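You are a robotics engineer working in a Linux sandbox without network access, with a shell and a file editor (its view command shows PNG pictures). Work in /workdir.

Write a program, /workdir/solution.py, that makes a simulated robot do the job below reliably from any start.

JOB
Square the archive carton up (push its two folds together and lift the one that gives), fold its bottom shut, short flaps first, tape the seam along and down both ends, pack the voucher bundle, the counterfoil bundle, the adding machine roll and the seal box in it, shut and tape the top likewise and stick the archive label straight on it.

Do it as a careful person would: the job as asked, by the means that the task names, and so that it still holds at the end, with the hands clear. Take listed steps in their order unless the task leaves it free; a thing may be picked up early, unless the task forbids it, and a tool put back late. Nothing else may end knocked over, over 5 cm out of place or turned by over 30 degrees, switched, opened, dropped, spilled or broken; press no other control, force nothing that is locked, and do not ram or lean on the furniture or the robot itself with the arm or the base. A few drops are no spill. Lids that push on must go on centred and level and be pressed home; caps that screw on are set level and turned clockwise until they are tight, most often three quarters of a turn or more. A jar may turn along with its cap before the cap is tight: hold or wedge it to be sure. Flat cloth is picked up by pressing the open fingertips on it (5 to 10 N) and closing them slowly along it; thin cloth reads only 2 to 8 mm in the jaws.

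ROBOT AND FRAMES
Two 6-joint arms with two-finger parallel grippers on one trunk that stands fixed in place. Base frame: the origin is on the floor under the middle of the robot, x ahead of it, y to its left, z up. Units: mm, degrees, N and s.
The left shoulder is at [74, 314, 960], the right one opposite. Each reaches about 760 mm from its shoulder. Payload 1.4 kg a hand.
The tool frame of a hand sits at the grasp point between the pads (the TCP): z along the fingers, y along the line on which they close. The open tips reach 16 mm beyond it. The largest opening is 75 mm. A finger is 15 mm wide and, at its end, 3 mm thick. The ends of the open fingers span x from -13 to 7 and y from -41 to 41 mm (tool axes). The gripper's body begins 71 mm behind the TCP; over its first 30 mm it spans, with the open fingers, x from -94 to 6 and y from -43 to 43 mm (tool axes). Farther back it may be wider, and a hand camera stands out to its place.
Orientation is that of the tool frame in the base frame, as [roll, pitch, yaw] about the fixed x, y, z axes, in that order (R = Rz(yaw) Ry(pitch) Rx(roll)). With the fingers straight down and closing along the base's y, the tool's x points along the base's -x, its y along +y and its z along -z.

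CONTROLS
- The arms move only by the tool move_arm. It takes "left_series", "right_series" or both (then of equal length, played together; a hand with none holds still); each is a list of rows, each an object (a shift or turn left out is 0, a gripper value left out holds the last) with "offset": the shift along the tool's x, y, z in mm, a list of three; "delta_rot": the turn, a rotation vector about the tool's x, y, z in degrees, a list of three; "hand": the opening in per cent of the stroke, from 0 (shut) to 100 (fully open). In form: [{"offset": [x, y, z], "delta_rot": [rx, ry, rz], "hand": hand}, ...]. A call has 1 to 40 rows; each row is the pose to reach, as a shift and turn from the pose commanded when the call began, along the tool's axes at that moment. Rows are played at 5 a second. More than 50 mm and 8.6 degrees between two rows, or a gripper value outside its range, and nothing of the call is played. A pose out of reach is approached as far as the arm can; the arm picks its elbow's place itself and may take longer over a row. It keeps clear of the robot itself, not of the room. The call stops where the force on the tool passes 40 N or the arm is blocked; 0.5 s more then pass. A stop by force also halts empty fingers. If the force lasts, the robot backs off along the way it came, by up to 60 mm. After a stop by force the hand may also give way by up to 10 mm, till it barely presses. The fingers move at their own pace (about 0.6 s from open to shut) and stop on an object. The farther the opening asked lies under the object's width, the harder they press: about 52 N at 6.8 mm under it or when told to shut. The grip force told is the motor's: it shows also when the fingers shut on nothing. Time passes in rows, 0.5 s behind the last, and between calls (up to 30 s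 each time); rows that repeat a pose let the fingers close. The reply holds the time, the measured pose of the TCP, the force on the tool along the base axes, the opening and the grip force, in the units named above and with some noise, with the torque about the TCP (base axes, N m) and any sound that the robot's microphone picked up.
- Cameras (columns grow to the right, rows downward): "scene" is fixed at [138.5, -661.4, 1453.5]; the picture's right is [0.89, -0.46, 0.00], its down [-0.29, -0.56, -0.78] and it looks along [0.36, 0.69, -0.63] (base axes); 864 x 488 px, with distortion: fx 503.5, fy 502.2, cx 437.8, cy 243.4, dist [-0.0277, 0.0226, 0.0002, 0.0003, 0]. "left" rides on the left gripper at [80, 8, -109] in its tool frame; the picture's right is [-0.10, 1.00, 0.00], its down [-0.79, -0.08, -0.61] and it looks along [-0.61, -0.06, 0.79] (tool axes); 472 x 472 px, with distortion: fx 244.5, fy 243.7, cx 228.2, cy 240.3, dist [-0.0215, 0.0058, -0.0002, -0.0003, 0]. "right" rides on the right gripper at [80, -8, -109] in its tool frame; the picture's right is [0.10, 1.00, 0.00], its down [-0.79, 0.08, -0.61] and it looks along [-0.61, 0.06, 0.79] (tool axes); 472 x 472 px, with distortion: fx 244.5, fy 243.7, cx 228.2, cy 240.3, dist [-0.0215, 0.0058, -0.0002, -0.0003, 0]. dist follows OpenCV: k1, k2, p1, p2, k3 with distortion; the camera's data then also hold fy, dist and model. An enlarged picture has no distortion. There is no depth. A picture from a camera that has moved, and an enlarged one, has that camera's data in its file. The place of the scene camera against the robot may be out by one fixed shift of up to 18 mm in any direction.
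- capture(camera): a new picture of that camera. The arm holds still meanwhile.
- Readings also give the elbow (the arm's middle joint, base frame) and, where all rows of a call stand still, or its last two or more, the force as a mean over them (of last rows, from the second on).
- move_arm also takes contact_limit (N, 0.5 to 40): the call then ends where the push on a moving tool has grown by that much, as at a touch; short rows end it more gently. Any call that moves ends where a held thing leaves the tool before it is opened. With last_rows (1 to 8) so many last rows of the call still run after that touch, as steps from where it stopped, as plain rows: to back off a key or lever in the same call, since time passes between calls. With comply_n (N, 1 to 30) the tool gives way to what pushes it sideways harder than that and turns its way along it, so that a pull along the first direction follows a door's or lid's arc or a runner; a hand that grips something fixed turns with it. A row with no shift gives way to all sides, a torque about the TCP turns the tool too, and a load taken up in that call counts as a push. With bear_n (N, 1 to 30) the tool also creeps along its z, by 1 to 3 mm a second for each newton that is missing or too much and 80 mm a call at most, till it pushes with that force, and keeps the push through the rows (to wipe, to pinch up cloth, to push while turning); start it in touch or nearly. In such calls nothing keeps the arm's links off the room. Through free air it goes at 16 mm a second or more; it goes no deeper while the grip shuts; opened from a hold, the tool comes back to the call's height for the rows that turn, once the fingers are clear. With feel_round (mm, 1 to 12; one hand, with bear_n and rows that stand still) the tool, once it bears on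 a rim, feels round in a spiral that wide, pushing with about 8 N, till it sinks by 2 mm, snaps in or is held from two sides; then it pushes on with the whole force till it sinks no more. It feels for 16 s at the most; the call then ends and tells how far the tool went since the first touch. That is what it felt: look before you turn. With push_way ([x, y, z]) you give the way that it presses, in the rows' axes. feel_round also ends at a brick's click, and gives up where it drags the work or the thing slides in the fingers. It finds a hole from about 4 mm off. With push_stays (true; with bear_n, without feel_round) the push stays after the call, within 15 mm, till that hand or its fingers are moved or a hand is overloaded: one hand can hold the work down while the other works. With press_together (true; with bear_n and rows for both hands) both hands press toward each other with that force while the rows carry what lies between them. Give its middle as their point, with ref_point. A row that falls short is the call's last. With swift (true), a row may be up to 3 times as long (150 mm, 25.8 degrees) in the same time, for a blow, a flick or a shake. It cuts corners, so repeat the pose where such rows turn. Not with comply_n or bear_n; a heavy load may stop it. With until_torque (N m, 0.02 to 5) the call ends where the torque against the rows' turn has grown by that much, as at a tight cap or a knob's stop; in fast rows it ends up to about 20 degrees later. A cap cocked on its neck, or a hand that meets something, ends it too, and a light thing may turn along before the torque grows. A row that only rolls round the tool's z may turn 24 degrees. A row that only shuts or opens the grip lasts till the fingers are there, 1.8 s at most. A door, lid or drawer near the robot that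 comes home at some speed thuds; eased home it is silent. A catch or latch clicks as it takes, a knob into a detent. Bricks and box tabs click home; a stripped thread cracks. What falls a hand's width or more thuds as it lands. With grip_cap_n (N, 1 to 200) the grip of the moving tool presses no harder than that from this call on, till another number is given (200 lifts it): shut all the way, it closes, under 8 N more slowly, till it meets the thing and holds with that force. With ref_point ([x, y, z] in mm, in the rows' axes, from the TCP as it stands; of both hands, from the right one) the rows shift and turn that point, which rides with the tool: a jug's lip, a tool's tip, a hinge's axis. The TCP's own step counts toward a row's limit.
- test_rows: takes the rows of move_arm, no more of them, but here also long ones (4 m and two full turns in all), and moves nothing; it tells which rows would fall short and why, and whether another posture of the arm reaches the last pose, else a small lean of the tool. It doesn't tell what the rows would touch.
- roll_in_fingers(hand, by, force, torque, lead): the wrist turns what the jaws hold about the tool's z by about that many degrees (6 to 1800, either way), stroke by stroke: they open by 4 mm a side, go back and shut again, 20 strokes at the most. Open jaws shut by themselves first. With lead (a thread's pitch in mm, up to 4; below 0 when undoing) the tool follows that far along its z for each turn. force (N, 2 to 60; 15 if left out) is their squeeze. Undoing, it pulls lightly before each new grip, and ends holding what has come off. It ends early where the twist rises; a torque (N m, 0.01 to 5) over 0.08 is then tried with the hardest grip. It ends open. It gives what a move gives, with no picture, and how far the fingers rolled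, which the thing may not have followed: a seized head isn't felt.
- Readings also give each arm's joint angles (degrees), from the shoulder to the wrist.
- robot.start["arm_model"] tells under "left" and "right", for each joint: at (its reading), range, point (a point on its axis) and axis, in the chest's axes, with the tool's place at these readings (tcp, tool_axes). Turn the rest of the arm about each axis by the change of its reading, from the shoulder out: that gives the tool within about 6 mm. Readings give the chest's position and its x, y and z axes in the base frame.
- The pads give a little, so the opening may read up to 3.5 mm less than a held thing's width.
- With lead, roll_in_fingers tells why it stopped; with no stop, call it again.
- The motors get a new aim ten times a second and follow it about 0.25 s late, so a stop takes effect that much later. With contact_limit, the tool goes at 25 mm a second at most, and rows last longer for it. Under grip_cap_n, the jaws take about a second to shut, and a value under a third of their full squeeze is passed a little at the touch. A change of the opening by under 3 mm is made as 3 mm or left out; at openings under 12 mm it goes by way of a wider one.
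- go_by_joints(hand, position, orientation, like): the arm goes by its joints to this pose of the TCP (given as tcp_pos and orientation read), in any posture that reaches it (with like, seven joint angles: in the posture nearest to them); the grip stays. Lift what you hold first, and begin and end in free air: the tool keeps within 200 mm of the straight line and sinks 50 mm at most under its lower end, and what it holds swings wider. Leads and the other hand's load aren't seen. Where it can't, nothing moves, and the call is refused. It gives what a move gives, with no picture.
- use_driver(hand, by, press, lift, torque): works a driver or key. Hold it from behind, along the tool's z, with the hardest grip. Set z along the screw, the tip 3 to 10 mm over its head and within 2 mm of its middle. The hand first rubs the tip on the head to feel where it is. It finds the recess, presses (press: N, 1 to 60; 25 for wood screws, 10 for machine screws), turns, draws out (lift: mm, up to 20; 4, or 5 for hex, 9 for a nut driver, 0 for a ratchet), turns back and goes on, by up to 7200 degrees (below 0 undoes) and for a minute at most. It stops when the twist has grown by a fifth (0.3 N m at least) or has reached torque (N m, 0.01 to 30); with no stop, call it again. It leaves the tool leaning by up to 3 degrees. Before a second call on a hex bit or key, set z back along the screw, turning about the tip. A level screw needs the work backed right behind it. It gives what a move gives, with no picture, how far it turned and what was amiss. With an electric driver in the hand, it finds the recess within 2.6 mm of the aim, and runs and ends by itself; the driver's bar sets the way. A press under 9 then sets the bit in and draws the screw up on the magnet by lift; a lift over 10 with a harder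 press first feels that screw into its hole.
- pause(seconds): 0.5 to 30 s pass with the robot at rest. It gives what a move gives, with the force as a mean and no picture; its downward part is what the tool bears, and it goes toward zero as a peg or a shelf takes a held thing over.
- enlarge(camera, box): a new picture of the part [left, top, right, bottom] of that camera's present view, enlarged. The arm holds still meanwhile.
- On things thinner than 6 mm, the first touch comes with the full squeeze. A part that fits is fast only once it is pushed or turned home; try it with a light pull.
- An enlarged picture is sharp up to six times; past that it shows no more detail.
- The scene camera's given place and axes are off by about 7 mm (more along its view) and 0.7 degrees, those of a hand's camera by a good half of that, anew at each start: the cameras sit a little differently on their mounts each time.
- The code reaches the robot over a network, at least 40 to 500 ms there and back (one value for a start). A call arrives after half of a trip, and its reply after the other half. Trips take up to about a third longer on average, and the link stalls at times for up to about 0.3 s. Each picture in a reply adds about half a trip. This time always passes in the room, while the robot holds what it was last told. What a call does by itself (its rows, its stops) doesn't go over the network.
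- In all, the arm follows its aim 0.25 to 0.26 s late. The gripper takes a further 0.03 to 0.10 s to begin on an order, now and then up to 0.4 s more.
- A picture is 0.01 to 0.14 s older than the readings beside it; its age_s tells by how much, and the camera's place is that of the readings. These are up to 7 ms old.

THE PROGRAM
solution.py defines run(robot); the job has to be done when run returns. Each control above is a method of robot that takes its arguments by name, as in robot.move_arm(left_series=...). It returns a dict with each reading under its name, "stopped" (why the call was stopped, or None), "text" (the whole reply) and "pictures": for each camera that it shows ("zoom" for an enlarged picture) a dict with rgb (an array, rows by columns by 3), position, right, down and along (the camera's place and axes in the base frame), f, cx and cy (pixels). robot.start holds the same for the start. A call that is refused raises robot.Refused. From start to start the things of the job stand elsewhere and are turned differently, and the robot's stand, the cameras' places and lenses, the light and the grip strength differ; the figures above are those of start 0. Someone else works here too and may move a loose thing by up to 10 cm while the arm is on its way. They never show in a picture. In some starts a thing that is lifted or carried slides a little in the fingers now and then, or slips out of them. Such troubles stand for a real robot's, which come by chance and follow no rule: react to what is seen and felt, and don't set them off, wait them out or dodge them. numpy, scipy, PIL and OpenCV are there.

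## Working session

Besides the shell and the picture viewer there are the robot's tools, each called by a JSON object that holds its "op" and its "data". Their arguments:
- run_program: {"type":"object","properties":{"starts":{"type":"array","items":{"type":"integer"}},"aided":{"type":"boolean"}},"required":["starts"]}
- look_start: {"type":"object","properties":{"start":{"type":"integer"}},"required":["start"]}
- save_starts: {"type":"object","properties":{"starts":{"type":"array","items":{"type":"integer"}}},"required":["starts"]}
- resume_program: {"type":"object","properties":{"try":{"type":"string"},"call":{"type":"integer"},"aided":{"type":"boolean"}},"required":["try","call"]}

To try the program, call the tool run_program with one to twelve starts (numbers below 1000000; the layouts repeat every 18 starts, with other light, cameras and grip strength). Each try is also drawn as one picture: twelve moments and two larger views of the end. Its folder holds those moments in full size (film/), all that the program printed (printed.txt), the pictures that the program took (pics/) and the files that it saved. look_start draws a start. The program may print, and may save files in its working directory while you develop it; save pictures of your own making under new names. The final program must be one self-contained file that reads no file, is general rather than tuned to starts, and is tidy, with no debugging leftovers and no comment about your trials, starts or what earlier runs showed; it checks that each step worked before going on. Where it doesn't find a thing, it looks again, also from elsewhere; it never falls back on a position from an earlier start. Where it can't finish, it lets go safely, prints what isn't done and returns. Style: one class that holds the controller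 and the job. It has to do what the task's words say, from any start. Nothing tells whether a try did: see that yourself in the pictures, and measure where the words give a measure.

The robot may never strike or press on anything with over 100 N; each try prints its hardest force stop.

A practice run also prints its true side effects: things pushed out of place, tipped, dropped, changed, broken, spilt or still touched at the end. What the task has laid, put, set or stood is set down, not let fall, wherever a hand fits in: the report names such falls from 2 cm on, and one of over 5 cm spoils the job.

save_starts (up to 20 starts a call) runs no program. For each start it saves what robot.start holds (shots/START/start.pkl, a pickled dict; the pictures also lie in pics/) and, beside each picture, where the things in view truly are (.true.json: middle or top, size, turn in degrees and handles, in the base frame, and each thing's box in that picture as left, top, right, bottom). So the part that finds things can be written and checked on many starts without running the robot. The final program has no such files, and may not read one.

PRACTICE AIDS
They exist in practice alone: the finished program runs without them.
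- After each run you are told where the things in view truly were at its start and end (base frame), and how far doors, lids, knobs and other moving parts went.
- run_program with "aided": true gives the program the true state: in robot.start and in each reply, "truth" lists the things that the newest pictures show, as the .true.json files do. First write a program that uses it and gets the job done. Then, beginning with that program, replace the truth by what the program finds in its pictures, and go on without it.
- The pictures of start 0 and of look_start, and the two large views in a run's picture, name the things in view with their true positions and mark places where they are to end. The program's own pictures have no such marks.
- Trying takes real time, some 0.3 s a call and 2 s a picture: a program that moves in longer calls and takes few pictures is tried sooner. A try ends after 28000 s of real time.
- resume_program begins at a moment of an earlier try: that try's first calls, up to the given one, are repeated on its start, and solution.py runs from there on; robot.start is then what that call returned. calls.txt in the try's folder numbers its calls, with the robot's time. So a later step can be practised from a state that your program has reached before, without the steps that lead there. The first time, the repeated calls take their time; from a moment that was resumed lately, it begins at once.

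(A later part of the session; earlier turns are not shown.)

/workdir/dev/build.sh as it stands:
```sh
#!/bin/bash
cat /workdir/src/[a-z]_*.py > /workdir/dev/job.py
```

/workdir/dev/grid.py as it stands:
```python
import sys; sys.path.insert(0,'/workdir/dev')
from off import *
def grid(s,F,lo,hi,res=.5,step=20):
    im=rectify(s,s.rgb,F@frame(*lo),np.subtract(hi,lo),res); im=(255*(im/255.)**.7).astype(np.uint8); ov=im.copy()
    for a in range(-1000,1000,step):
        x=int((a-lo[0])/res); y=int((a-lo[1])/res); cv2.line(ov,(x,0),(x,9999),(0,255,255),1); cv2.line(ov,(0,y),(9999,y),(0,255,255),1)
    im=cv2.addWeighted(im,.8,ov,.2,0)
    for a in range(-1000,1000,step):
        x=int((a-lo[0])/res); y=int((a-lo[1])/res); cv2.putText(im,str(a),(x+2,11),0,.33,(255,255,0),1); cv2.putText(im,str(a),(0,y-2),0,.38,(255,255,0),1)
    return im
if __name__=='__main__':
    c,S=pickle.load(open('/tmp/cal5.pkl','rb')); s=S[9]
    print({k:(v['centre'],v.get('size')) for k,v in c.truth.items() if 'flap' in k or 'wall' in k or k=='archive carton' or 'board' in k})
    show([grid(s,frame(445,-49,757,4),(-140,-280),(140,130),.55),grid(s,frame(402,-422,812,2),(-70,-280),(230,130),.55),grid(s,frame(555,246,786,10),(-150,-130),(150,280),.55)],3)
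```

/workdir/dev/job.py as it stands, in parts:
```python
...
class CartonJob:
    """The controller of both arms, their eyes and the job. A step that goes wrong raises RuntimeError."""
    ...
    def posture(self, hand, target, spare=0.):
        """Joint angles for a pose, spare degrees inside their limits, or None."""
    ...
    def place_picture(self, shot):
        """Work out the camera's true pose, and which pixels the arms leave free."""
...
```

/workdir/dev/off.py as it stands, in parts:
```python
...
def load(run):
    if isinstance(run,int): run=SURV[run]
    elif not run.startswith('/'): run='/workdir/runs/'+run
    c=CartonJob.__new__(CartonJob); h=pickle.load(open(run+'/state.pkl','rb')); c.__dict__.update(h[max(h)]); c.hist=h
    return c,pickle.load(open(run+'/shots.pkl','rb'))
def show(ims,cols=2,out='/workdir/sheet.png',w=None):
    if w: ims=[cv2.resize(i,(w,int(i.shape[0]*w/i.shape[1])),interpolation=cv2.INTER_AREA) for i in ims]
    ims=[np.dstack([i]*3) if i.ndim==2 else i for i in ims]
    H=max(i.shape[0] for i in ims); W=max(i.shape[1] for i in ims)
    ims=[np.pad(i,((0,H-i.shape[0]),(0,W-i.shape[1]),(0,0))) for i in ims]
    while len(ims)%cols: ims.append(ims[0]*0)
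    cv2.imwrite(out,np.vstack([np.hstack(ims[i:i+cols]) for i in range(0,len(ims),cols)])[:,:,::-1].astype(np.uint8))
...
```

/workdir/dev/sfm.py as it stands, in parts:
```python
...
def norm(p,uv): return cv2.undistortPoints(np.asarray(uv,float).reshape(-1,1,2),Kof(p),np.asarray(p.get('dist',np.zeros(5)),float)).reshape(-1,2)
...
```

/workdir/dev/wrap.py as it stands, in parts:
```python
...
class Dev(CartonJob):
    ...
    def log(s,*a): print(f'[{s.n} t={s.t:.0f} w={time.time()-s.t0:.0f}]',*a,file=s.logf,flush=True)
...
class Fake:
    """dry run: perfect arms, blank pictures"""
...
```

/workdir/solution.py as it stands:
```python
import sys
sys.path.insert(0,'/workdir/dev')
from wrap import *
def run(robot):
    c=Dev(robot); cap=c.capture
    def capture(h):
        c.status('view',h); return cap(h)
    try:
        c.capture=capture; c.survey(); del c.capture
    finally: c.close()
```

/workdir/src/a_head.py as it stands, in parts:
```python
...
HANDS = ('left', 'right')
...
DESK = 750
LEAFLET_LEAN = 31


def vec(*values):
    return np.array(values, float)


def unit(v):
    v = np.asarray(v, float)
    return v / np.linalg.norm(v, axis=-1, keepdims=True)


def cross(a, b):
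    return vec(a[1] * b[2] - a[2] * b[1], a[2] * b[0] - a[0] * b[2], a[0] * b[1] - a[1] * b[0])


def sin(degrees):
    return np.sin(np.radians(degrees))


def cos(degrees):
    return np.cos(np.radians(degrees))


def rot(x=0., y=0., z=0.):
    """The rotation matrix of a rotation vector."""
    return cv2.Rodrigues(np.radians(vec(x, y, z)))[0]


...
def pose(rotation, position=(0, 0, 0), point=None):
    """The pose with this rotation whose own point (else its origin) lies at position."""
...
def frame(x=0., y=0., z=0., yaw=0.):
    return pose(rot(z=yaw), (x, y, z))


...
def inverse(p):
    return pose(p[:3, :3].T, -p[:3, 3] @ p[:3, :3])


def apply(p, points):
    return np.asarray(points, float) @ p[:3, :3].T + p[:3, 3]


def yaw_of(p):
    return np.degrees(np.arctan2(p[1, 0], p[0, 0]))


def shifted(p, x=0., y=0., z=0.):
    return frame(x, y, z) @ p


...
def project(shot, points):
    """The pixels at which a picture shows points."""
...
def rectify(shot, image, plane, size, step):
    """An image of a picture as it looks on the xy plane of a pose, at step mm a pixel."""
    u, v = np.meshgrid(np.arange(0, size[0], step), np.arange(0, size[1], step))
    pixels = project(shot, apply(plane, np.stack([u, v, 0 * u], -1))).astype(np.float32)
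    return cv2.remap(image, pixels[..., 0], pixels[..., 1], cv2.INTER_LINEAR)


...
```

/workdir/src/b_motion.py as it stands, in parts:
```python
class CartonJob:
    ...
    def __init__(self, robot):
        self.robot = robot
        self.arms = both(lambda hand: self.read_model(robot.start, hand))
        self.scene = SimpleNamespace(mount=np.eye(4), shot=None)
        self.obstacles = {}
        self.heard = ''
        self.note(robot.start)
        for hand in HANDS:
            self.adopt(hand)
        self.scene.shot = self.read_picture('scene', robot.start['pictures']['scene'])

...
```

View /workdir/sheet.png

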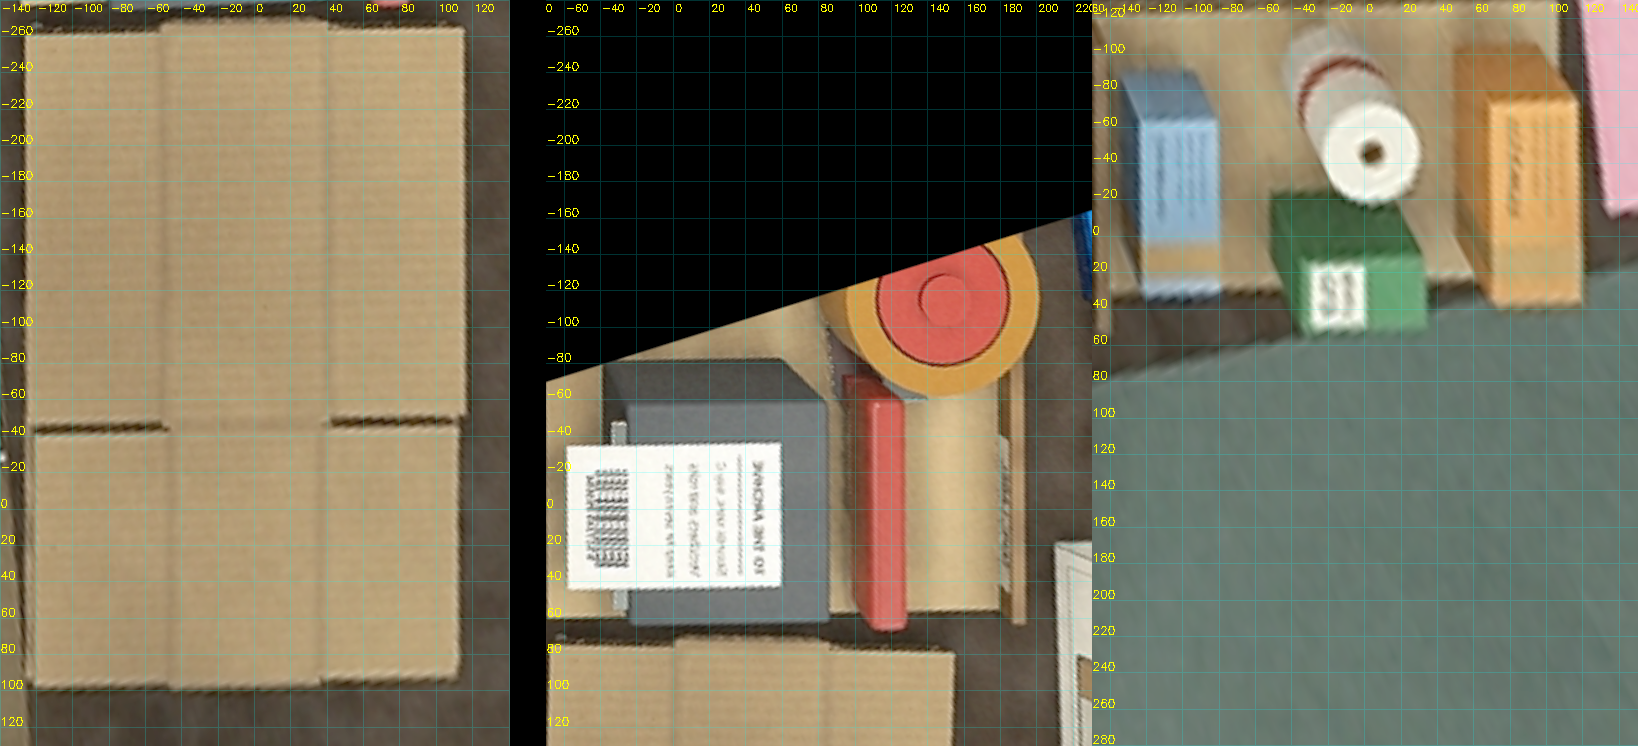

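```bash
cd /workdir; cat > src/a_shapes.py <<'E'


def slab(x, y, z):
    """A level rectangle over these ranges of x and y."""
    return vec((x[0], y[0], z), (x[1], y[0], z), (x[1], y[1], z), (x[0], y[1], z))


def disc(x, y, z, radius):
    angles = np.arange(0, 360, 22.5)
    return np.c_[x + radius * cos(angles), y + radius * sin(angles), 0 * angles + z]


def prism(top, height, colour):
    """The faces of a solid, each with its colour; only the top's is known."""
    bottom = top - (0, 0, height)
    return [(top, colour)] + [(vec(top[i - 1], top[i], bottom[i], bottom[i - 1]), None) for i in range(len(top))]


def good_shape(size, colour):
    x, y, z = size
    return prism(disc(0, 0, z, x / 2) if x == y else slab((-x / 2, x / 2), (-y / 2, y / 2), z), z, colour)


def tube_shape(top=(0, 0), bottom=(0, 0), shear=0.):
    """The carton about its middle, with its (short, long) flaps folded by so many degrees at either end."""
    faces = []
    for yaw, half_width, out, hinge, kind in ((0, 110, 76.5, 45, 1), (90, 75, 112, 42, 0),
                                              (180, 110, 76.5, 45, 1), (270, 75, 112, 42, 0)):
        parts = [vec((out, -half_width - 1.5, -45), (out, half_width + 1.5, -45),
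                     (out, half_width + 1.5, 45), (out, -half_width - 1.5, 45))]
        for up, angle in ((1, top[kind]), (-1, bottom[kind])):
            root, edge = vec(out - 1.5 * sin(angle), 0, up * (hinge + 2 * sin(angle))), vec(0, half_width - 2, 0)
            tip = root + 75 * vec(-sin(angle), 0, up * cos(angle))
            parts.append(vec(root - edge, root + edge, tip + edge, tip - edge))
        faces += [(part @ rot(z=yaw).T, TAN) for part in parts]
    return [(face + np.outer(face[:, 0], (0, sin(shear), 0)), colour) for face, colour in faces]


def placed(shape, p):
    return [(apply(p, face), colour) for face, colour in shape]


FLAT_SHAPE = [(slab(x, y, z), TAN) for x, y, z in (
    ((-45, 45), (-260, -40), 12), ((-121, -45), (-258, -42), 12), ((45, 121), (-258, -42), 12),
    ((-42, 42), (-40, 110), 9), ((-118, -42), (-38, 108), 9), ((42, 118), (-38, 108), 9))]
LABEL_SHAPE = [(slab((-57, 57), (-38, 38), 0), WHITE)]
GUN_SHAPE = [(disc(-105, 57, 24, 36), RED), (disc(-105, 57, 23.5, 53.5), None),
             *prism(slab((-294, -173), (22, 42), 18), 36, RED)]


def samples(shape, eye, spacing):
    """Points that the eye sees on the shape's edges, with their directions, and on its faces, with their colours."""
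    edges, spots = [], []
    for face, colour in shape:
        for a, b in zip(face, np.roll(face, 1, axis=0)):
            count = max(1, round(np.linalg.norm(b - a) / spacing))
            edges += [[*a + (b - a) * (i + .5) / count, *unit(b - a)] for i in range(count)]
        if colour is not None:
            spots += [[*face.mean(0) + part * (corner - face.mean(0)), *colour]
                      for corner in face[::len(face) // 4] for part in (.45, .8)]
    points = np.array(edges + spots)
    seen, sights = np.ones(len(points), bool), points[:, :3] - eye
    for face, _ in shape:
        normal = unit(cross(face[1] - face[0], face[2] - face[1]))
        depth = (face[0] - eye) @ normal / (sights @ normal + 1e-9)
        inward = unit(np.cross(normal, np.roll(face, -1, axis=0) - face))
        inside = ((eye + sights * depth[:, None]) @ inward.T - (face * inward).sum(1)).min(1) > 0
        seen &= ~(inside & ((1 - depth) * abs(sights @ normal) > 1.8))
    return points[:len(edges)][seen[:len(edges)]], points[len(edges):][seen[len(edges):]]
E
cat > src/d_sight.py <<'E'

    # ------------------------------------------------------------------ finding things

    def likeness(self, shots, shape, p, moves, step):
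        """How well the pictures show the shape at the pose p after each of these moves (x, y, z, yaw): 0 to 1."""
        turns, which = np.unique(moves[:, 3], return_inverse=True)
        turns = np.array([p[:3, :3] @ rot(z=yaw) for yaw in turns])
        centres = p[:3, 3] + moves[:, :3]
        size = np.ptp(np.vstack([face for face, _ in shape]), axis=0).max()
        sums, counts = np.zeros((2, len(moves))), np.zeros((2, len(moves)))
        for shot in shots:
            blur = np.clip(.5 * step * shot.lens[0, 0] / np.linalg.norm(shot.pose[:3, 3] - p[:3, 3]), .6, 12)
            image = cv2.GaussianBlur(shot.rgb.astype(np.float32), (0, 0), blur) / self.white[shot.camera]
            image = np.dstack([image, shot.free.astype(np.float32)])

            def pixels(points):
                places = np.einsum('tij,nj->tni', turns, points)[which] + centres[:, None]
                return project(shot, places).astype(np.float32)

            def read(at):
                return np.vstack([cv2.remap(image, part, None, cv2.INTER_LINEAR)
                                  for part in np.array_split(at, len(at) // 30000 + 1)])

            edges, spots = samples(shape, apply(inverse(p), shot.pose[:3, 3]), size / (8 if step > 2 else 20))
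            if not len(edges) or not len(spots):
                continue
            at = pixels(edges[:, :3])
            across = (pixels(edges[:, :3] + edges[:, 3:]) - at)[..., ::-1] * np.float32([1, -1])
            across *= (.6 + blur) / (np.linalg.norm(across, axis=2, keepdims=True) + 1e-6)
            a, b, inside = read(at + across), read(at - across), read(pixels(spots[:, :3]))
            contrast = np.linalg.norm((a - b)[..., :3], axis=2)
            tint = np.log(inside[..., :3] + .03) - np.log(spots[:, 3:] + .03)
            shade = tint.mean(2, keepdims=True)
            fit = np.exp(-(((tint - shade) / .22) ** 2).sum(2) - (shade[..., 0] / .9) ** 2)
            for i, (value, free) in enumerate(((contrast / (contrast + .15), a[..., 3] * b[..., 3]),
                                               (fit, inside[..., 3]))):
                sums[i] += (value * free).mean(1)
                counts[i] += free.mean(1)
        return (.65, .35) @ (sums / (counts + .15)) * np.clip(counts[0] / .45, 0, 1)

    def locate(self, shots, shape, guess, reach=25, turn=10, lift=0):
        """The pose near the guess at which the pictures show the shape best, and how well they do."""
        radius = max(np.linalg.norm(face[:, :2], axis=1).max() for face, _ in shape)

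        def search(p, step, *spans):
            grids = (np.linspace(-span, span, 2 * int(np.ceil(span / unit_step - .01)) + 1)
                     for span, unit_step in zip(spans, (step, step, step, np.degrees(1.5 * step / radius))))
            moves = np.array(list(itertools.product(*grids)))
            scores, found = self.likeness(shots, shape, p, moves, step), []
            while scores.max() > -1 and len(found) < 4:
                best = moves[scores.argmax()]
                found.append((shifted(p @ frame(yaw=best[3]), *best[:3]), scores.max()))
                scores[np.linalg.norm(moves[:, :2] - best[:2], axis=1) < 2.5 * step] = -1
            return found

        step = np.clip(reach / 8, 3, radius / 5)
        found = search(guess, step, reach, reach, 0, turn)
        while step > .7:
            spans = step, step, step * (lift > 0), np.degrees(1.5 * step / radius) * (turn > 0)
            step /= 2 if step < 5 else 2.5
            found = sorted((search(p, step, *spans)[0] for p, _ in found), key=lambda item: -item[1])
            found = found[:3 if step > 2.5 else 1]
        return found[0]
E
python3 - <<'E'
s=open('/workdir/src/a_head.py').read()
s=s.replace("LEAFLET_LEAN = 31\n","""LEAFLET_LEAN = 31
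# Colours as parts of the leaflet's white.
WHITE, TAN, RED = (1., 1., 1.), (.75, .62, .45), (.85, .25, .2)
GOODS = {'voucher bundle': ((50, 112, 28), (.95, .62, .25)), 'counterfoil bundle': ((44, 96, 24), (.48, .62, .8)),
         'adding machine roll': ((53, 53, 38), WHITE), 'seal box': ((70, 40, 30), (.25, .55, .3))}
""")
open('/workdir/src/a_head.py','w').write(s)
s=open('/workdir/src/c_calibration.py').read()
s+='''        self.learn_white(shots, leaflet)

    def learn_white(self, shots, leaflet):
        """Take the leaflet's paper for white, for each camera."""
        for camera in (*HANDS, 'scene'):
            views = [(rectify(shot, shot.rgb, leaflet @ frame(-120, -100), (240, 200), 4),
                      rectify(shot, shot.free, leaflet @ frame(-120, -100), (240, 200), 4))
                     for shot in shots if shot.camera == camera]
            whites = [np.percentile(rgb[free > 0], 75, axis=0) for rgb, free in views if free.mean() > .3]
            self.white[camera] = np.median(whites or [(200, 200, 200)], axis=0).astype(np.float32)
            self.debug += (np.array(whites).round(),)
'''
open('/workdir/src/c_calibration.py','w').write(s)
s=open('/workdir/src/b_motion.py').read()
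s=s.replace("self.obstacles = {}\n","self.obstacles, self.white = {}, {}\n")
open('/workdir/src/b_motion.py','w').write(s)
E
bash dev/build.sh; cat > dev/tloc.py <<'E'
from off import *
np.set_printoptions(precision=2)
COL={}
for k in map(int,sys.argv[1:]):
    c,S=pickle.load(open(f'/tmp/cal{k}.pkl','rb')); c.white={}; P=c.debug[4]; c.debug=(); c.learn_white(S,P); T=c.truth
    if k in (0,3): print([w[:,1] for w in c.debug])
    V=[S[i] for i in (0,1,2,3,4,5,6,7,9,10,11,15,18,19)]; res=[]; t=time.time()
    def tp(n,z,dyaw=90): return frame(*T[n]['centre'][:2],z,T[n]['yaw']+dyaw)
    L=tp('archive label',837)
    things=[('carton',FLAT_SHAPE,tp('archive carton',750)),('label',LABEL_SHAPE,L),('gun',GUN_SHAPE,L@frame(97,-213,-46,-90))]+[(n,good_shape(*g),tp(n,762)) for n,g in GOODS.items()]
    for n,sh,g in things:
        p,sc=c.locate(V,sh,g,24,6*(n!='adding machine roll'),1); res.append((n,p,g,sc))
        for s in V:
            e,sp=samples(sh,apply(inverse(p),s.pose[:3,3]),50); u=project(s,apply(p,sp[:,:3])).round().astype(int); ok=(u>=0).all(1)&(u<s.free.shape[::-1]).all(1); u=u[ok]; u=u[s.free[u[:,1],u[:,0]]>0]
            if len(u)>4: COL.setdefault(n,[]).append(np.median(s.rgb[u[:,1],u[:,0]],0)/c.white[s.camera])
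    A=np.array([r[2][:2,3] for r in res]); B=np.array([r[1][:2,3] for r in res]); a=A-A.mean(0); b=B-B.mean(0)
    th=np.arctan2((a[:,0]*b[:,1]-a[:,1]*b[:,0]).sum(),(a*b).sum()); R=rot(z=np.degrees(th))[:2,:2]; E=b@R-a
    print(k,'t%.0f'%(time.time()-t),'yaw %.1f'%np.degrees(th),'shift',(B-A).mean(0).round(),'|',' '.join('%s %.1f %.1f z%.1f %.1f s%.2f |'%(r[0][:3],*e,r[1][2,3]-r[2][2,3],yaw_of(inverse(r[2])@r[1])-np.degrees(th),r[3]) for r,e in zip(res,E)))
for n,v in COL.items():
    v=np.array(v); t=np.log(v+.03); print(n,np.median(v,0),'tint sd',(t-t.mean(1,keepdims=True)).std(0),'shade sd %.2f'%t.mean(1).std())
E
cd dev;  export OMP_NUM_THREADS=1 OPENBLAS_NUM_THREADS=1; (python3 tloc.py 0 1 4 5 7 8 > /tmp/a.txt 2>&1 &) ; python3 tloc.py 3 9 13 14 15 16; sleep 3; head -7 /tmp/a.txt
```

```text
[array([147., 112., 127., 127., 118., 135., 122.]), array([175., 169., 166., 176., 168., 178., 178.]), array([182., 180., 182., 180.])]
3 t18 yaw -0.1 shift [-1. -5.] | car -0.5 4.6 z-5.2 0.4 s0.59 | lab 1.5 4.1 z-5.2 0.1 s0.84 | gun 1.2 6.2 z-5.2 0.4 s0.41 | vou 0.7 4.1 z-5.2 0.1 s0.43 | cou -2.6 -8.6 z-5.2 -0.5 s0.60 | add 1.0 1.3 z-5.2 0.1 s0.63 | sea -1.4 -11.8 z-5.2 -3.5 s0.41 |
9 t18 yaw -0.7 shift [-4. -5.] | car -3.5 -0.6 z-4.5 0.4 s0.63 | lab -0.7 1.3 z-2.2 -0.3 s0.84 | gun 2.1 -1.3 z-5.2 0.9 s0.48 | vou 0.4 -0.7 z-5.2 -0.4 s0.48 | cou 0.5 1.6 z-1.9 0.0 s0.60 | add -0.2 -0.1 z-4.9 0.7 s0.69 | sea 1.4 -0.2 z-5.2 -0.9 s0.50 |
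13 t18 yaw 0.2 shift [-2.  3.] | car -2.8 -0.4 z-4.5 -0.3 s0.62 | lab -0.3 2.8 z-5.2 0.3 s0.83 | gun 1.6 2.4 z-5.2 1.4 s0.44 | vou 0.4 -0.7 z-3.4 -0.2 s0.43 | cou -0.8 -2.5 z-5.2 -0.8 s0.62 | add 0.9 -0.7 z-3.0 -0.2 s0.71 | sea 1.0 -1.0 z-4.9 -0.2 s0.51 |
14 t18 yaw 0.2 shift [-5. -1.] | car -2.9 1.3 z-4.9 0.5 s0.63 | lab -0.5 1.5 z-3.8 -0.2 s0.85 | gun 1.4 -1.1 z-5.2 1.0 s0.46 | vou 0.6 -0.9 z-5.2 -0.2 s0.46 | cou -0.9 1.0 z-5.2 -0.2 s0.65 | add 1.9 -0.9 z-5.2 -0.2 s0.72 | sea 0.4 -0.9 z-5.2 -1.0 s0.48 |
15 t18 yaw 0.3 shift [-11.   6.] | car -2.8 -1.1 z-5.2 -0.0 s0.60 | lab 0.2 -1.2 z-4.9 0.2 s0.86 | gun 0.3 1.0 z-5.2 0.5 s0.46 | vou 1.3 0.2 z-5.2 0.2 s0.46 | cou -1.7 0.7 z-5.2 -0.9 s0.60 | add 1.5 0.4 z-5.2 -0.3 s0.68 | sea 1.1 0.1 z-5.2 -0.3 s0.45 |
16 t18 yaw 0.4 shift [-9.  0.] | car -3.8 0.9 z-5.2 0.2 s0.61 | lab -0.3 2.0 z-5.2 0.1 s0.86 | gun 2.1 0.3 z-5.2 1.4 s0.44 | vou 1.4 -0.1 z-4.5 -0.9 s0.47 | cou -1.5 -2.8 z-5.2 -0.4 s0.61 | add 1.9 -0.0 z-5.2 -0.4 s0.69 | sea 0.2 -0.3 z-5.2 0.4 s0.49 |
carton [0.86 0.74 0.57] tint sd [0.02 0.01 0.02] shade sd 0.12
label [1.15 1.19 1.26] tint sd [0.01 0.   0.01] shade sd 0.11
gun [0.88 0.33 0.3 ] tint sd [0.13 0.07 0.08] shade sd 0.20
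voucher bundle [1.08 0.79 0.48] tint sd [0.04 0.01 0.05] shade sd 0.15
counterfoil bundle [0.74 0.86 1.  ] tint sd [0.05 0.02 0.05] shade sd 0.17
adding machine roll [1.16 1.2  1.22] tint sd [0.01 0.01 0.01] shade sd 0.17
seal box [0.53 0.78 0.59] tint sd [0.08 0.08 0.03] shade sd 0.21
[array([214., 192., 198., 195., 202., 218., 197.]), array([213., 188., 203., 191., 200., 205., 216.]), array([227., 226., 227., 227.])]
0 t18 yaw 0.1 shift [ 8. -4.] | car 0.2 4.7 z-5.2 -1.0 s0.54 | lab -1.0 5.2 z-5.2 1.3 s0.72 | gun 3.3 0.2 z-5.2 1.3 s0.45 | vou 0.1 5.5 z-5.2 1.0 s0.41 | cou -3.3 -6.3 z-5.2 -0.7 s0.48 | add 1.3 -0.2 z-5.2 -0.1 s0.56 | sea -0.7 -9.2 z-5.2 -6.1 s0.36 |
1 t18 yaw 0.4 shift [-8.  3.] | car -2.8 -1.7 z-4.9 -0.5 s0.60 | lab -0.1 1.1 z-3.4 -0.4 s0.81 | gun 0.8 -1.2 z-5.2 0.5 s0.44 | vou 1.4 -0.0 z-3.4 -0.4 s0.49 | cou -1.1 1.7 z-3.8 0.3 s0.65 | add 1.0 0.5 z-4.1 -0.4 s0.72 | sea 0.8 -0.3 z-5.2 0.4 s0.51 |
4 t18 yaw -0.4 shift [ -2. -12.] | car -3.3 3.5 z-5.2 0.3 s0.56 | lab 1.7 6.8 z-5.2 -1.1 s0.73 | gun 2.0 2.9 z-5.2 1.4 s0.39 | vou 2.4 4.8 z-5.2 -0.2 s0.41 | cou -3.1 -9.4 z-5.2 -0.4 s0.56 | add 0.3 0.2 z-5.2 0.4 s0.58 | sea 0.1 -8.8 z-5.2 -3.2 s0.38 |
5 t18 yaw -0.3 shift [ -5. -11.] | car -1.7 5.3 z-5.2 0.2 s0.61 | lab 2.2 6.3 z-5.2 -0.2 s0.83 | gun 2.8 6.7 z-5.2 0.5 s0.45 | vou -4.1 -10.3 z-5.2 -4.8 s0.35 | cou 1.6 5.8 z-5.2 -0.9 s0.59 | add -0.5 -4.6 z-5.2 0.3 s0.57 | sea -0.1 -9.2 z-5.2 -4.5 s0.36 |
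7 t18 yaw 0.2 shift [-19.   2.] | car -1.7 0.0 z-5.2 0.4 s0.64 | lab 2.4 2.0 z-4.5 0.3 s0.86 | gun -0.9 3.5 z-5.2 -0.2 s0.49 | vou 1.2 -2.3 z-5.2 -0.2 s0.47 | cou -3.0 -1.0 z-5.2 -0.2 s0.61 | add 0.9 -1.1 z-5.2 -0.2 s0.69 | sea 1.0 -1.1 z-5.2 0.6 s0.47 |
8 t19 yaw 0.9 shift [-1.  6.] | car -4.1 -0.3 z-5.2 0.3 s0.63 | lab -1.0 5.4 z-4.5 0.1 s0.86 | gun 2.6 3.7 z-5.2 1.5 s0.47 | vou 2.0 -2.0 z-5.2 -0.9 s0.46 | cou -1.9 -3.1 z-5.2 -0.8 s0.56 | add 1.9 -1.3 z-5.2 -0.9 s0.71 | sea 0.5 -2.4 z-5.2 -1.7 s0.47 |
```

```bash
cd /workdir; python3 - <<'E'
s=open('/workdir/src/a_head.py').read()
i=s.index("WHITE, TAN"); j=s.index("def vec(")
s=s[:i]+"""WHITE, TAN, RED = (1.15, 1.19, 1.24), (.86, .74, .57), (.9, .31, .28)
GOODS = {'voucher bundle': ((50, 112, 28), (1.08, .78, .45)), 'counterfoil bundle': ((44, 96, 24), (.72, .86, 1.02)),
         'adding machine roll': ((53, 53, 38), WHITE), 'seal box': ((70, 40, 30), (.48, .77, .55))}


"""+s[j:]
open('/workdir/src/a_head.py','w').write(s)
s=open('/workdir/src/d_sight.py').read()
s=s.replace("/ .22) ** 2","/ .17) ** 2").replace("found = search(guess, step, reach, reach, 0, turn)","found = search(guess, step, reach, reach, lift, turn)")
s+='''
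    def level(self, shots, height):
        """Shift the frame in which the arms and cameras were calibrated up by height."""
        for arm in self.arms.values():
            arm.base = arm.base + (0, 0, height)
        told = self.scene.shot.told
        self.scene.mount = inverse(told) @ shifted(told @ self.scene.mount, z=height)
        for shot in shots:
            self.place_picture(shot)
'''
open('/workdir/src/d_sight.py','w').write(s)
s=open('/workdir/dev/tloc.py').read()
s=s.replace("    things=[","    p,sc=c.locate(V,LABEL_SHAPE,L,27,4,21); dz=837-p[2,3]; c.level(S,dz); pickle.dump((c,S,P),open(f'/tmp/lev{k}.pkl','wb'))\n    things=[")
s=s.replace("'yaw %.1f'%","'dz %.1f'%dz,'yaw %.1f'%").replace("    if k in (0,3): print([w[:,1] for w in c.debug])\n","")
s=s.replace("('gun',GUN_SHAPE,L@frame(97,-213,-46,-90))","('hub',GUN_SHAPE[:2],L@frame(97,-213,-46,-90)),('han',GUN_SHAPE[2:],L@frame(97,-213,-46,-90))").replace("6*(n!='adding machine roll'),1)","6*(n not in('adding machine roll','hub','han')),3)")
s=s.replace("c.locate(V,sh,g,24,","c.locate(V,sh,p0@g,12,").replace("    for n,sh,g in things:","    p0=frame(*(p-L)[:2,3])\n    for n,sh,g in things:")
s=s.replace("for n,v in COL.items():","for n,v in {}.items():")
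open('/workdir/dev/tloc.py','w').write(s)
E
bash dev/build.sh; cd dev;  export OMP_NUM_THREADS=1 OPENBLAS_NUM_THREADS=1; (python3 tloc.py 0 1 4 5 7 8 > /tmp/a.txt 2>&1 &) ; python3 tloc.py 3 9 13 14 15 16; sleep 3; head -7 /tmp/a.txt
```

```text
3 t19 dz 6.0 yaw -0.0 shift [1. 0.] | car -3.2 -0.1 z-1.9 0.3 s0.62 | lab -0.7 -1.3 z0.0 0.5 s0.88 | hub 2.5 -2.3 z-2.2 0.0 s0.56 | han -0.9 -1.2 z-6.4 0.0 s0.47 | vou 0.7 2.5 z-5.2 0.0 s0.70 | cou -0.4 1.1 z-3.4 0.0 s0.63 | add 1.1 1.8 z-4.5 0.0 s0.70 | sea 0.8 -0.5 z-5.2 -4.0 s0.58 |
9 t19 dz 2.1 yaw -0.6 shift [-5. -6.] | car -3.5 0.6 z-2.6 0.3 s0.68 | lab -0.8 2.5 z0.0 -0.4 s0.87 | hub 1.3 0.1 z-4.1 0.6 s0.64 | han 0.6 -4.4 z-8.2 0.6 s0.50 | vou 0.7 -0.1 z-4.9 -0.3 s0.65 | cou 0.2 -0.9 z-2.6 -0.6 s0.55 | add 0.2 1.0 z-3.0 0.6 s0.72 | sea 1.2 1.3 z-4.5 -1.0 s0.60 |
13 t19 dz 5.6 yaw 0.1 shift [-2.  3.] | car -3.1 0.2 z1.9 -0.2 s0.62 | lab 1.2 1.7 z0.0 0.4 s0.84 | hub 1.6 3.5 z-0.8 -0.1 s0.64 | han -1.0 -0.3 z-7.9 -0.1 s0.53 | vou 0.3 -0.6 z1.1 -0.1 s0.68 | cou -0.1 -3.1 z-1.9 -0.7 s0.61 | add 0.3 -0.3 z2.2 -0.1 s0.69 | sea 0.9 -1.1 z0.8 -0.1 s0.56 |
14 t20 dz 3.8 yaw 0.1 shift [-5. -1.] | car -2.8 0.7 z-2.6 0.6 s0.62 | lab 0.3 1.9 z0.0 0.4 s0.87 | hub 1.4 0.6 z-2.2 -0.1 s0.62 | han -0.8 -5.4 z-8.2 -0.1 s0.55 | vou 0.7 0.7 z-2.6 -0.1 s0.72 | cou -1.2 1.8 z-1.9 -0.1 s0.62 | add 1.9 0.5 z-2.6 -0.1 s0.72 | sea 0.6 -0.6 z-4.1 -1.7 s0.56 |
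15 t20 dz 4.7 yaw 0.1 shift [-10.   5.] | car -2.4 -2.2 z-4.1 -0.1 s0.66 | lab 0.3 -0.2 z-0.4 0.8 s0.89 | hub 1.8 1.9 z-3.0 -0.1 s0.67 | han -1.6 -4.1 z-7.5 -0.1 s0.51 | vou 0.7 1.2 z-4.9 -0.1 s0.70 | cou -1.6 0.9 z-3.8 -0.1 s0.66 | add 1.1 1.8 z-4.9 -0.1 s0.73 | sea 1.7 0.7 z-6.0 1.5 s0.56 |
16 t20 dz 5.6 yaw 0.2 shift [-8. -0.] | car -3.3 0.7 z-1.5 0.2 s0.68 | lab 1.1 2.0 z0.0 0.3 s0.90 | hub 1.9 1.7 z-4.1 -0.2 s0.62 | han -1.1 -2.8 z-8.2 -0.2 s0.51 | vou 0.2 0.2 z0.0 -0.2 s0.70 | cou -0.2 -2.3 z-4.9 -0.8 s0.65 | add 0.7 0.6 z-1.1 -0.2 s0.74 | sea 0.8 -0.1 z-1.5 0.6 s0.57 |
0 t19 dz 7.3 yaw -0.0 shift [10. -0.] | car -0.5 -0.4 z-3.0 -0.9 s0.62 | lab -1.7 -0.8 z0.0 0.5 s0.81 | hub 1.9 -1.9 z-1.9 0.0 s0.66 | han -1.1 -7.1 z-5.6 0.0 s0.51 | vou -1.1 2.2 z-2.6 0.0 s0.47 | cou 0.4 2.0 z-6.0 0.7 s0.65 | add 1.1 3.4 z-5.6 0.0 s0.68 | sea 0.8 2.7 z-6.4 -0.8 s0.55 |
1 t19 dz 3.0 yaw 0.3 shift [-7.  3.] | car -2.7 -1.1 z-1.9 -0.5 s0.65 | lab 0.5 1.9 z0.0 -0.3 s0.85 | hub 1.1 0.6 z-2.6 -0.3 s0.63 | han -0.5 -5.7 z-8.2 -0.3 s0.49 | vou 1.0 1.5 z-1.1 -0.3 s0.71 | cou -0.8 1.8 z-1.5 -0.3 s0.62 | add 0.5 1.5 z-1.1 -0.3 s0.71 | sea 0.8 -0.4 z-3.0 -2.7 s0.55 |
4 t19 dz 9.8 yaw -0.4 shift [ 1. -5.] | car -3.9 1.1 z-3.0 0.1 s0.62 | lab 0.3 1.4 z0.0 -0.5 s0.86 | hub 1.4 0.2 z-3.4 0.4 s0.68 | han -0.0 -2.0 z-7.5 0.4 s0.50 | vou 0.5 0.9 z-1.1 -0.1 s0.67 | cou 0.5 -1.4 z-5.6 -0.8 s0.61 | add 1.3 0.5 z-3.0 0.4 s0.66 | sea 0.0 -0.6 z-3.4 -1.2 s0.53 |
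5 t19 dz 6.0 yaw -0.2 shift [-2. -6.] | car -3.1 0.6 z-4.1 0.1 s0.64 | lab -0.3 1.3 z0.0 -0.3 s0.86 | hub 1.2 0.1 z-3.8 0.2 s0.65 | han -0.3 -4.4 z-8.2 0.2 s0.54 | vou -0.5 0.7 z-8.2 -1.7 s0.69 | cou 2.3 -1.9 z-4.9 -1.0 s0.62 | add 1.2 1.8 z-5.6 0.2 s0.71 | sea -0.6 1.8 z-7.5 -0.2 s0.57 |
7 t20 dz 4.3 yaw 0.2 shift [-18.   0.] | car -2.0 -0.2 z-3.4 0.5 s0.66 | lab 1.4 3.7 z0.0 0.3 s0.89 | hub 1.1 1.1 z-5.6 -0.2 s0.66 | han -0.8 -2.7 z-8.2 -0.2 s0.54 | vou 0.8 -0.2 z-3.8 0.3 s0.70 | cou -2.3 -1.5 z-5.2 -0.2 s0.66 | add 0.5 0.2 z-4.5 -0.2 s0.74 | sea 1.4 -0.5 z-4.5 1.4 s0.58 |
8 t19 dz 4.7 yaw 0.5 shift [-1.  4.] | car -2.9 -0.8 z-3.4 0.6 s0.68 | lab 1.8 5.2 z-0.4 0.9 s0.88 | hub 1.8 3.5 z-3.8 -0.5 s0.60 | han -1.6 -2.9 z-8.2 -0.5 s0.55 | vou 0.2 -1.5 z-1.9 -0.5 s0.66 | cou 0.1 -3.3 z-6.0 -1.1 s0.65 | add 0.2 -0.1 z-2.2 -0.5 s0.72 | sea 0.5 -0.1 z-3.4 1.1 s0.57 |
```

```bash
cd /workdir; python3 - <<'E'
s=open('/workdir/src/a_shapes.py').read()
s=s.replace("""((42, 118), (-38, 108), 9))]""","""((42, 118), (-38, 108), 9),
    ((-121, 121), (-108, 108), 2), ((-118, 118), (-258, -112), 3))]""")
s=s.replace("""GUN_SHAPE = [(disc(-105, 57, 24, 36), RED), (disc(-105, 57, 23.5, 53.5), None),
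             *prism(slab((-294, -173), (22, 42), 18), 36, RED)]""","""GUN_SHAPE = [(disc(-105.5, 58.5, 24, 36.5), RED), (disc(-105.5, 58.5, 23.5, 54), None),
             *prism(slab((-291, -170), (21, 41), 14), 30, RED)]""")
open('/workdir/src/a_shapes.py','w').write(s)
E
grep -n -A4 "^def tip\|^def pose\|^def turn\|^def local" dev/base.py | grep -v "^--" | head -24; for r in 030 032 034 041 072; do echo "== $r"; tail -n +3 runs/${r}_start16/solution.py; done
```

```text
7:def pose(p,z=(0,0,-1),x=(-1,0,0)):
8-    z=unit(z); x=np.asarray(x,float); x=unit(x-z*(x@z)); return T(np.c_[x,np.cross(z,x),z],np.asarray(p,float))
9:def tip(p,z=(0,0,-1),x=(-1,0,0),at=(0,0,16)):
10-    M=pose(p,z,x); M[:3,3]-=M[:3,:3]@np.array(at,float); return M
11-def shift(M,d):
12-    M=M.copy(); M[:3,3]+=d; return M
13:def local(M,d): return shift(M,M[:3,:3]@np.array(d,float))
14-def at(M,p): return np.asarray(p,float)@M[:3,:3].T+M[:3,3]
15:def turn(M,v,about=None):
16-    c=M[:3,3] if about is None else np.asarray(about,float); R=rv(np.asarray(v,float))
17-    return T(R,c-R@c)@M
18-def blend(A,B,t):
19-    return T(A[:3,:3]@rv(logr(A[:3,:3].T@B[:3,:3])*t),A[:3,3]*(1-t)+B[:3,3]*t)
== 030
from steps import *
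RES=('029_start16',18)
def run(robot):
    c=Ctl(robot,RES)
    try:
        C=cen(c); h='left'; c.boxes.pop('carton',0)
        P=C+V(-43-62,55,903+5)
        c.move(left=local(pinch(h,P,82),(0,0,-50)),speed=100)
        c.move(left=pinch(h,P,82),speed=100); c.grip(h,0); c.status('pinched',h); c.angles()
        H=lambda t:750+228*np.sin(np.radians(t))+151*np.cos(np.radians(t))
        for x,t in ((372,12),(380,30),(400,50),(420,70)):
            c.move(left=pinch(h,V(x,25,H(t)+22),90-t),speed=80,spin=30); c.status(t,h); c.angles()
        c.move(left=pinch(h,V(420,25,H(72)-2),18),speed=30); c.status('down',h); c.angles()
        c.grip(h,30); c.angles()
        c.move(left=[pinch(h,V(340+151*np.sin(np.radians(t))-228*np.cos(np.radians(t)),25,H(t)),18) for t in (78,84,90)],speed=40); c.status('flat',h); c.angles()
        c.zoom(V(440,0,880),260,'down')
        c.move(left=[shift(c.goal[h],(-8,5,25)),pinch(h,V(440,80,1050),35)]); c.angles()
        c.zoom(V(440,0,880),260,'free')
    finally: c.close()
== 032
from steps import *
RES=('030_start16',30)
def run(robot):
    c=Ctl(robot,RES)
    try:
        C=V(419,-22,0); c.box('carton',C+V(0,0,871),(156,230,243))
        def S(h,a):
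            p,n=flap(C,(0,SG[h],0),111.5,913,a,58); l=np.radians(38)
            return tip(p,(.15,-SG[h]*np.sin(l),-np.cos(l)),(0,SG[h],0),(0,0,14))
        F=lambda h,a:flap(C,(0,SG[h],0),111.5,913,a,58)[1]*hinge(a)/.058
        c.go(**both(lambda h:shift(S(h,0),(0,SG[h]*30,0))),hand={'left':0,'right':0})
        del c.boxes['carton']
        c.move(**both(lambda h:S(h,0)),speed=60)
        last=0
        for a in (20,45,70,95,122):
            c.move(**both(lambda h:[S(h,x) for x in np.linspace(last,a,4)[1:]]),speed=50,push=both(lambda h:F(h,a))); last=a; c.status(a); c.angles()
        c.zoom(C+V(0,0,900),230,'short'); c.call('pause',seconds=3)
        c.move(**both(lambda h:[S(h,x) for x in (105,90,70,45)]),speed=100,push=False); c.angles('free')
        c.move(**both(lambda h:shift(c.goal[h],(0,SG[h]*90,60))))
        c.zoom(C+V(0,0,900),230,'free'); c.angles(); c.call('pause',seconds=10); c.angles()
    finally: c.close()
== 034
from steps import *
RES=('032_start16',37)
def run(robot):
    c=Ctl(robot,RES)
    try:
        C=V(420,-21,0)
        def S(h,a):
            p,n=flap(C,(0,SG[h],0),111.5,913,a,58); l=np.radians(np.interp(a,[100,150],[38,14]))
            return tip(p,(.15,-SG[h]*np.sin(l),-np.cos(l)),(0,SG[h],0),(5,0,14))
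        F=lambda h,a:flap(C,(0,SG[h],0),111.5,913,a,58)[1]*3.5
        def free(t):
            c.move(**both(lambda h:[S(h,x) for x in (120,100,80,55)]),speed=100,push=False); c.angles(t)
        def to(a):
            c.move(**both(lambda h:[S(h,x) for x in np.linspace(80,a,5)]),speed=60,push=both(lambda h:F(h,a))); c.status(a); c.angles()
        for i in range(2): c.call('pause',seconds=25); c.status(); c.angles()
        free('after 50 s'); to(140); free('again'); to(155); free('155'); c.call('pause',seconds=20); c.angles()
    finally: c.close()
== 041
from steps import *
RES=('034_start16',45)
def run(robot):
    c=Ctl(robot,RES)
    try:
        C=V(421,-21,0); N={'left':-1,'right':1}
        c.move(**both(lambda h:shift(c.goal[h],(0,SG[h]*80,60))))
        c.box('carton',C+V(0,0,871),(156,230,243))
        def L(h,a):
            b=np.radians(min(a,50)); k=max(0,a-50)/40; p=V(76*np.sin(b),76*np.cos(b))-(V(26,15) if h=='left' else V(22,18)); p=p+(V(52,2)-p)*k
            P=C+V(N[h]*(76-p[0]),SG[h]*(2-11*(1-k)),917+p[1]); M=pinch('right',V(0,0,0),35,50)
            return tip(P,(0,-.766,-.643),(-1,0,0),(0,0,14)) if h=='left' else tip(P,M[:3,2],M[:3,0],(0,0,14))
        F=lambda h,a:V(-N[h]*np.interp(a,[0,20,50,90],[2,3,3,0]),0,-np.interp(a,[0,20,50,90],[2,3.5,4,8]))
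        c.go(**both(lambda h:shift(L(h,0),(N[h]*10,0,22))),hand={'left':0,'right':0})
        del c.boxes['carton']
        c.move(**both(lambda h:L(h,0)),speed=60,push=both(lambda h:F(h,0))); c.status(0); c.angles()
        last=0
        for a in (15,32,50,70,90):
            c.move(**both(lambda h:[L(h,x) for x in np.linspace(last,a,3)[1:]]),speed=50,push=both(lambda h:F(h,a))); last=a; c.status(a); c.angles()
        c.call('pause',seconds=3)
        c.move(**both(lambda h:[L(h,x) for x in (70,50,35)]+[shift(L(h,35),(0,SG[h]*60,40))]),speed=100,push=False); c.angles('free')
        c.zoom(C+V(0,0,900),230,'free')
    finally: c.close()
== 072
from steps import *
RES=('069_start16',266)
def run(robot):
    c=Ctl(robot,RES)
    try:
        C=V(411,-8,0); K=frame(C,59,844.5); h='right'
        c.box('carton',C+V(0,0,797),(156,230,95),59); c.box('leaflet',(760,-100,850),(100,400,200))
        def lab(t):
            L=c.truth['archive label']; c.log(t,at(inv(K),L['centre']),L['yaw'],L['tilt'],L['foot_top_z'],L['n'],'tcp',at(inv(K),c.pos[h][:3,3]),c.force[h])
        G=tp(ori(0,45,-90),(358,-400,838),(0,0,4))
        c.go(left=tip((330,330,1000),(.4,0,-1)),right=local(G,(0,0,-35)),hand={'right':30}); c.move(right=G,speed=50); c.shot('right'); lab('at')
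        c.grip('right',0); c.status('pinched','right'); c.zoom(V(400,-400,850),110); lab('pinched')
        c.move(right=[shift(G,(0,0,20)),shift(G,(8,0,70)),shift(G,(8,0,130))],speed=50); c.status('up','right'); c.shot('right'); lab('up')
        P=lambda s,z,el=30:K@tp(ori(-90,90-el,-90),(0,s,z),(0,0,0))
        c.go(right=P(27,110)); c.zoom(C+V(0,0,860),150); lab('over')
        for s,z in ((27,74),(38,58),(48,38),(55,18),(57,9)):
            c.move(right=P(s,z),speed=30); c.zoom(C+V(0,0,860),130); lab((s,z))
        c.move(right=P(57,16),hand={h:15},least=3); c.zoom(C+V(0,0,860),130); lab('open')
        c.move(right=P(85,22),speed=20); c.zoom(C+V(0,0,860),130); lab('back')
        c.move(right=P(110,70),speed=60); c.zoom(C+V(0,0,860),130); lab('off')
    finally: c.close()
```

```bash
cd /workdir; bash dev/build.sh; cat > /tmp/t.py <<'E'
import sys; sys.path.insert(0,'/workdir/dev')
from off import *
from grid import grid
c=CartonJob(Fake(16))
for x in (560,590,610,630,650,666):
    row=[]
    for side in (0,20,35,50,-20,-35):
        for pitch in range(0,46,2):
            p=pose(rot(y=-pitch)@rot(x=side)@rot(z=90)@np.diag([1.,-1,-1]),(x,300,782))
            if c.posture('left',p,1) is not None: break
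        row.append(pitch)
    print(x,row)
c,S,P=pickle.load(open('/tmp/lev16.pkl','rb')); print(P.round(2))
show([grid(S[8],P,(-260,-200),(260,220),.9,40)],1)
E
python3 /tmp/t.py
```

```text
560 [0, 0, 0, 6, 0, 0]
590 [0, 4, 8, 18, 0, 2]
610 [6, 8, 14, 26, 6, 6]
630 [10, 14, 20, 34, 10, 12]
650 [14, 20, 26, 42, 14, 16]
666 [18, 24, 32, 44, 18, 20]
[[  0.    0.5  -0.8 728.2]
 [ -1.    0.   -0.  -69.2]
 [  0.    0.8   0.5 890.2]
 [  0.    0.    0.    1. ]]
```

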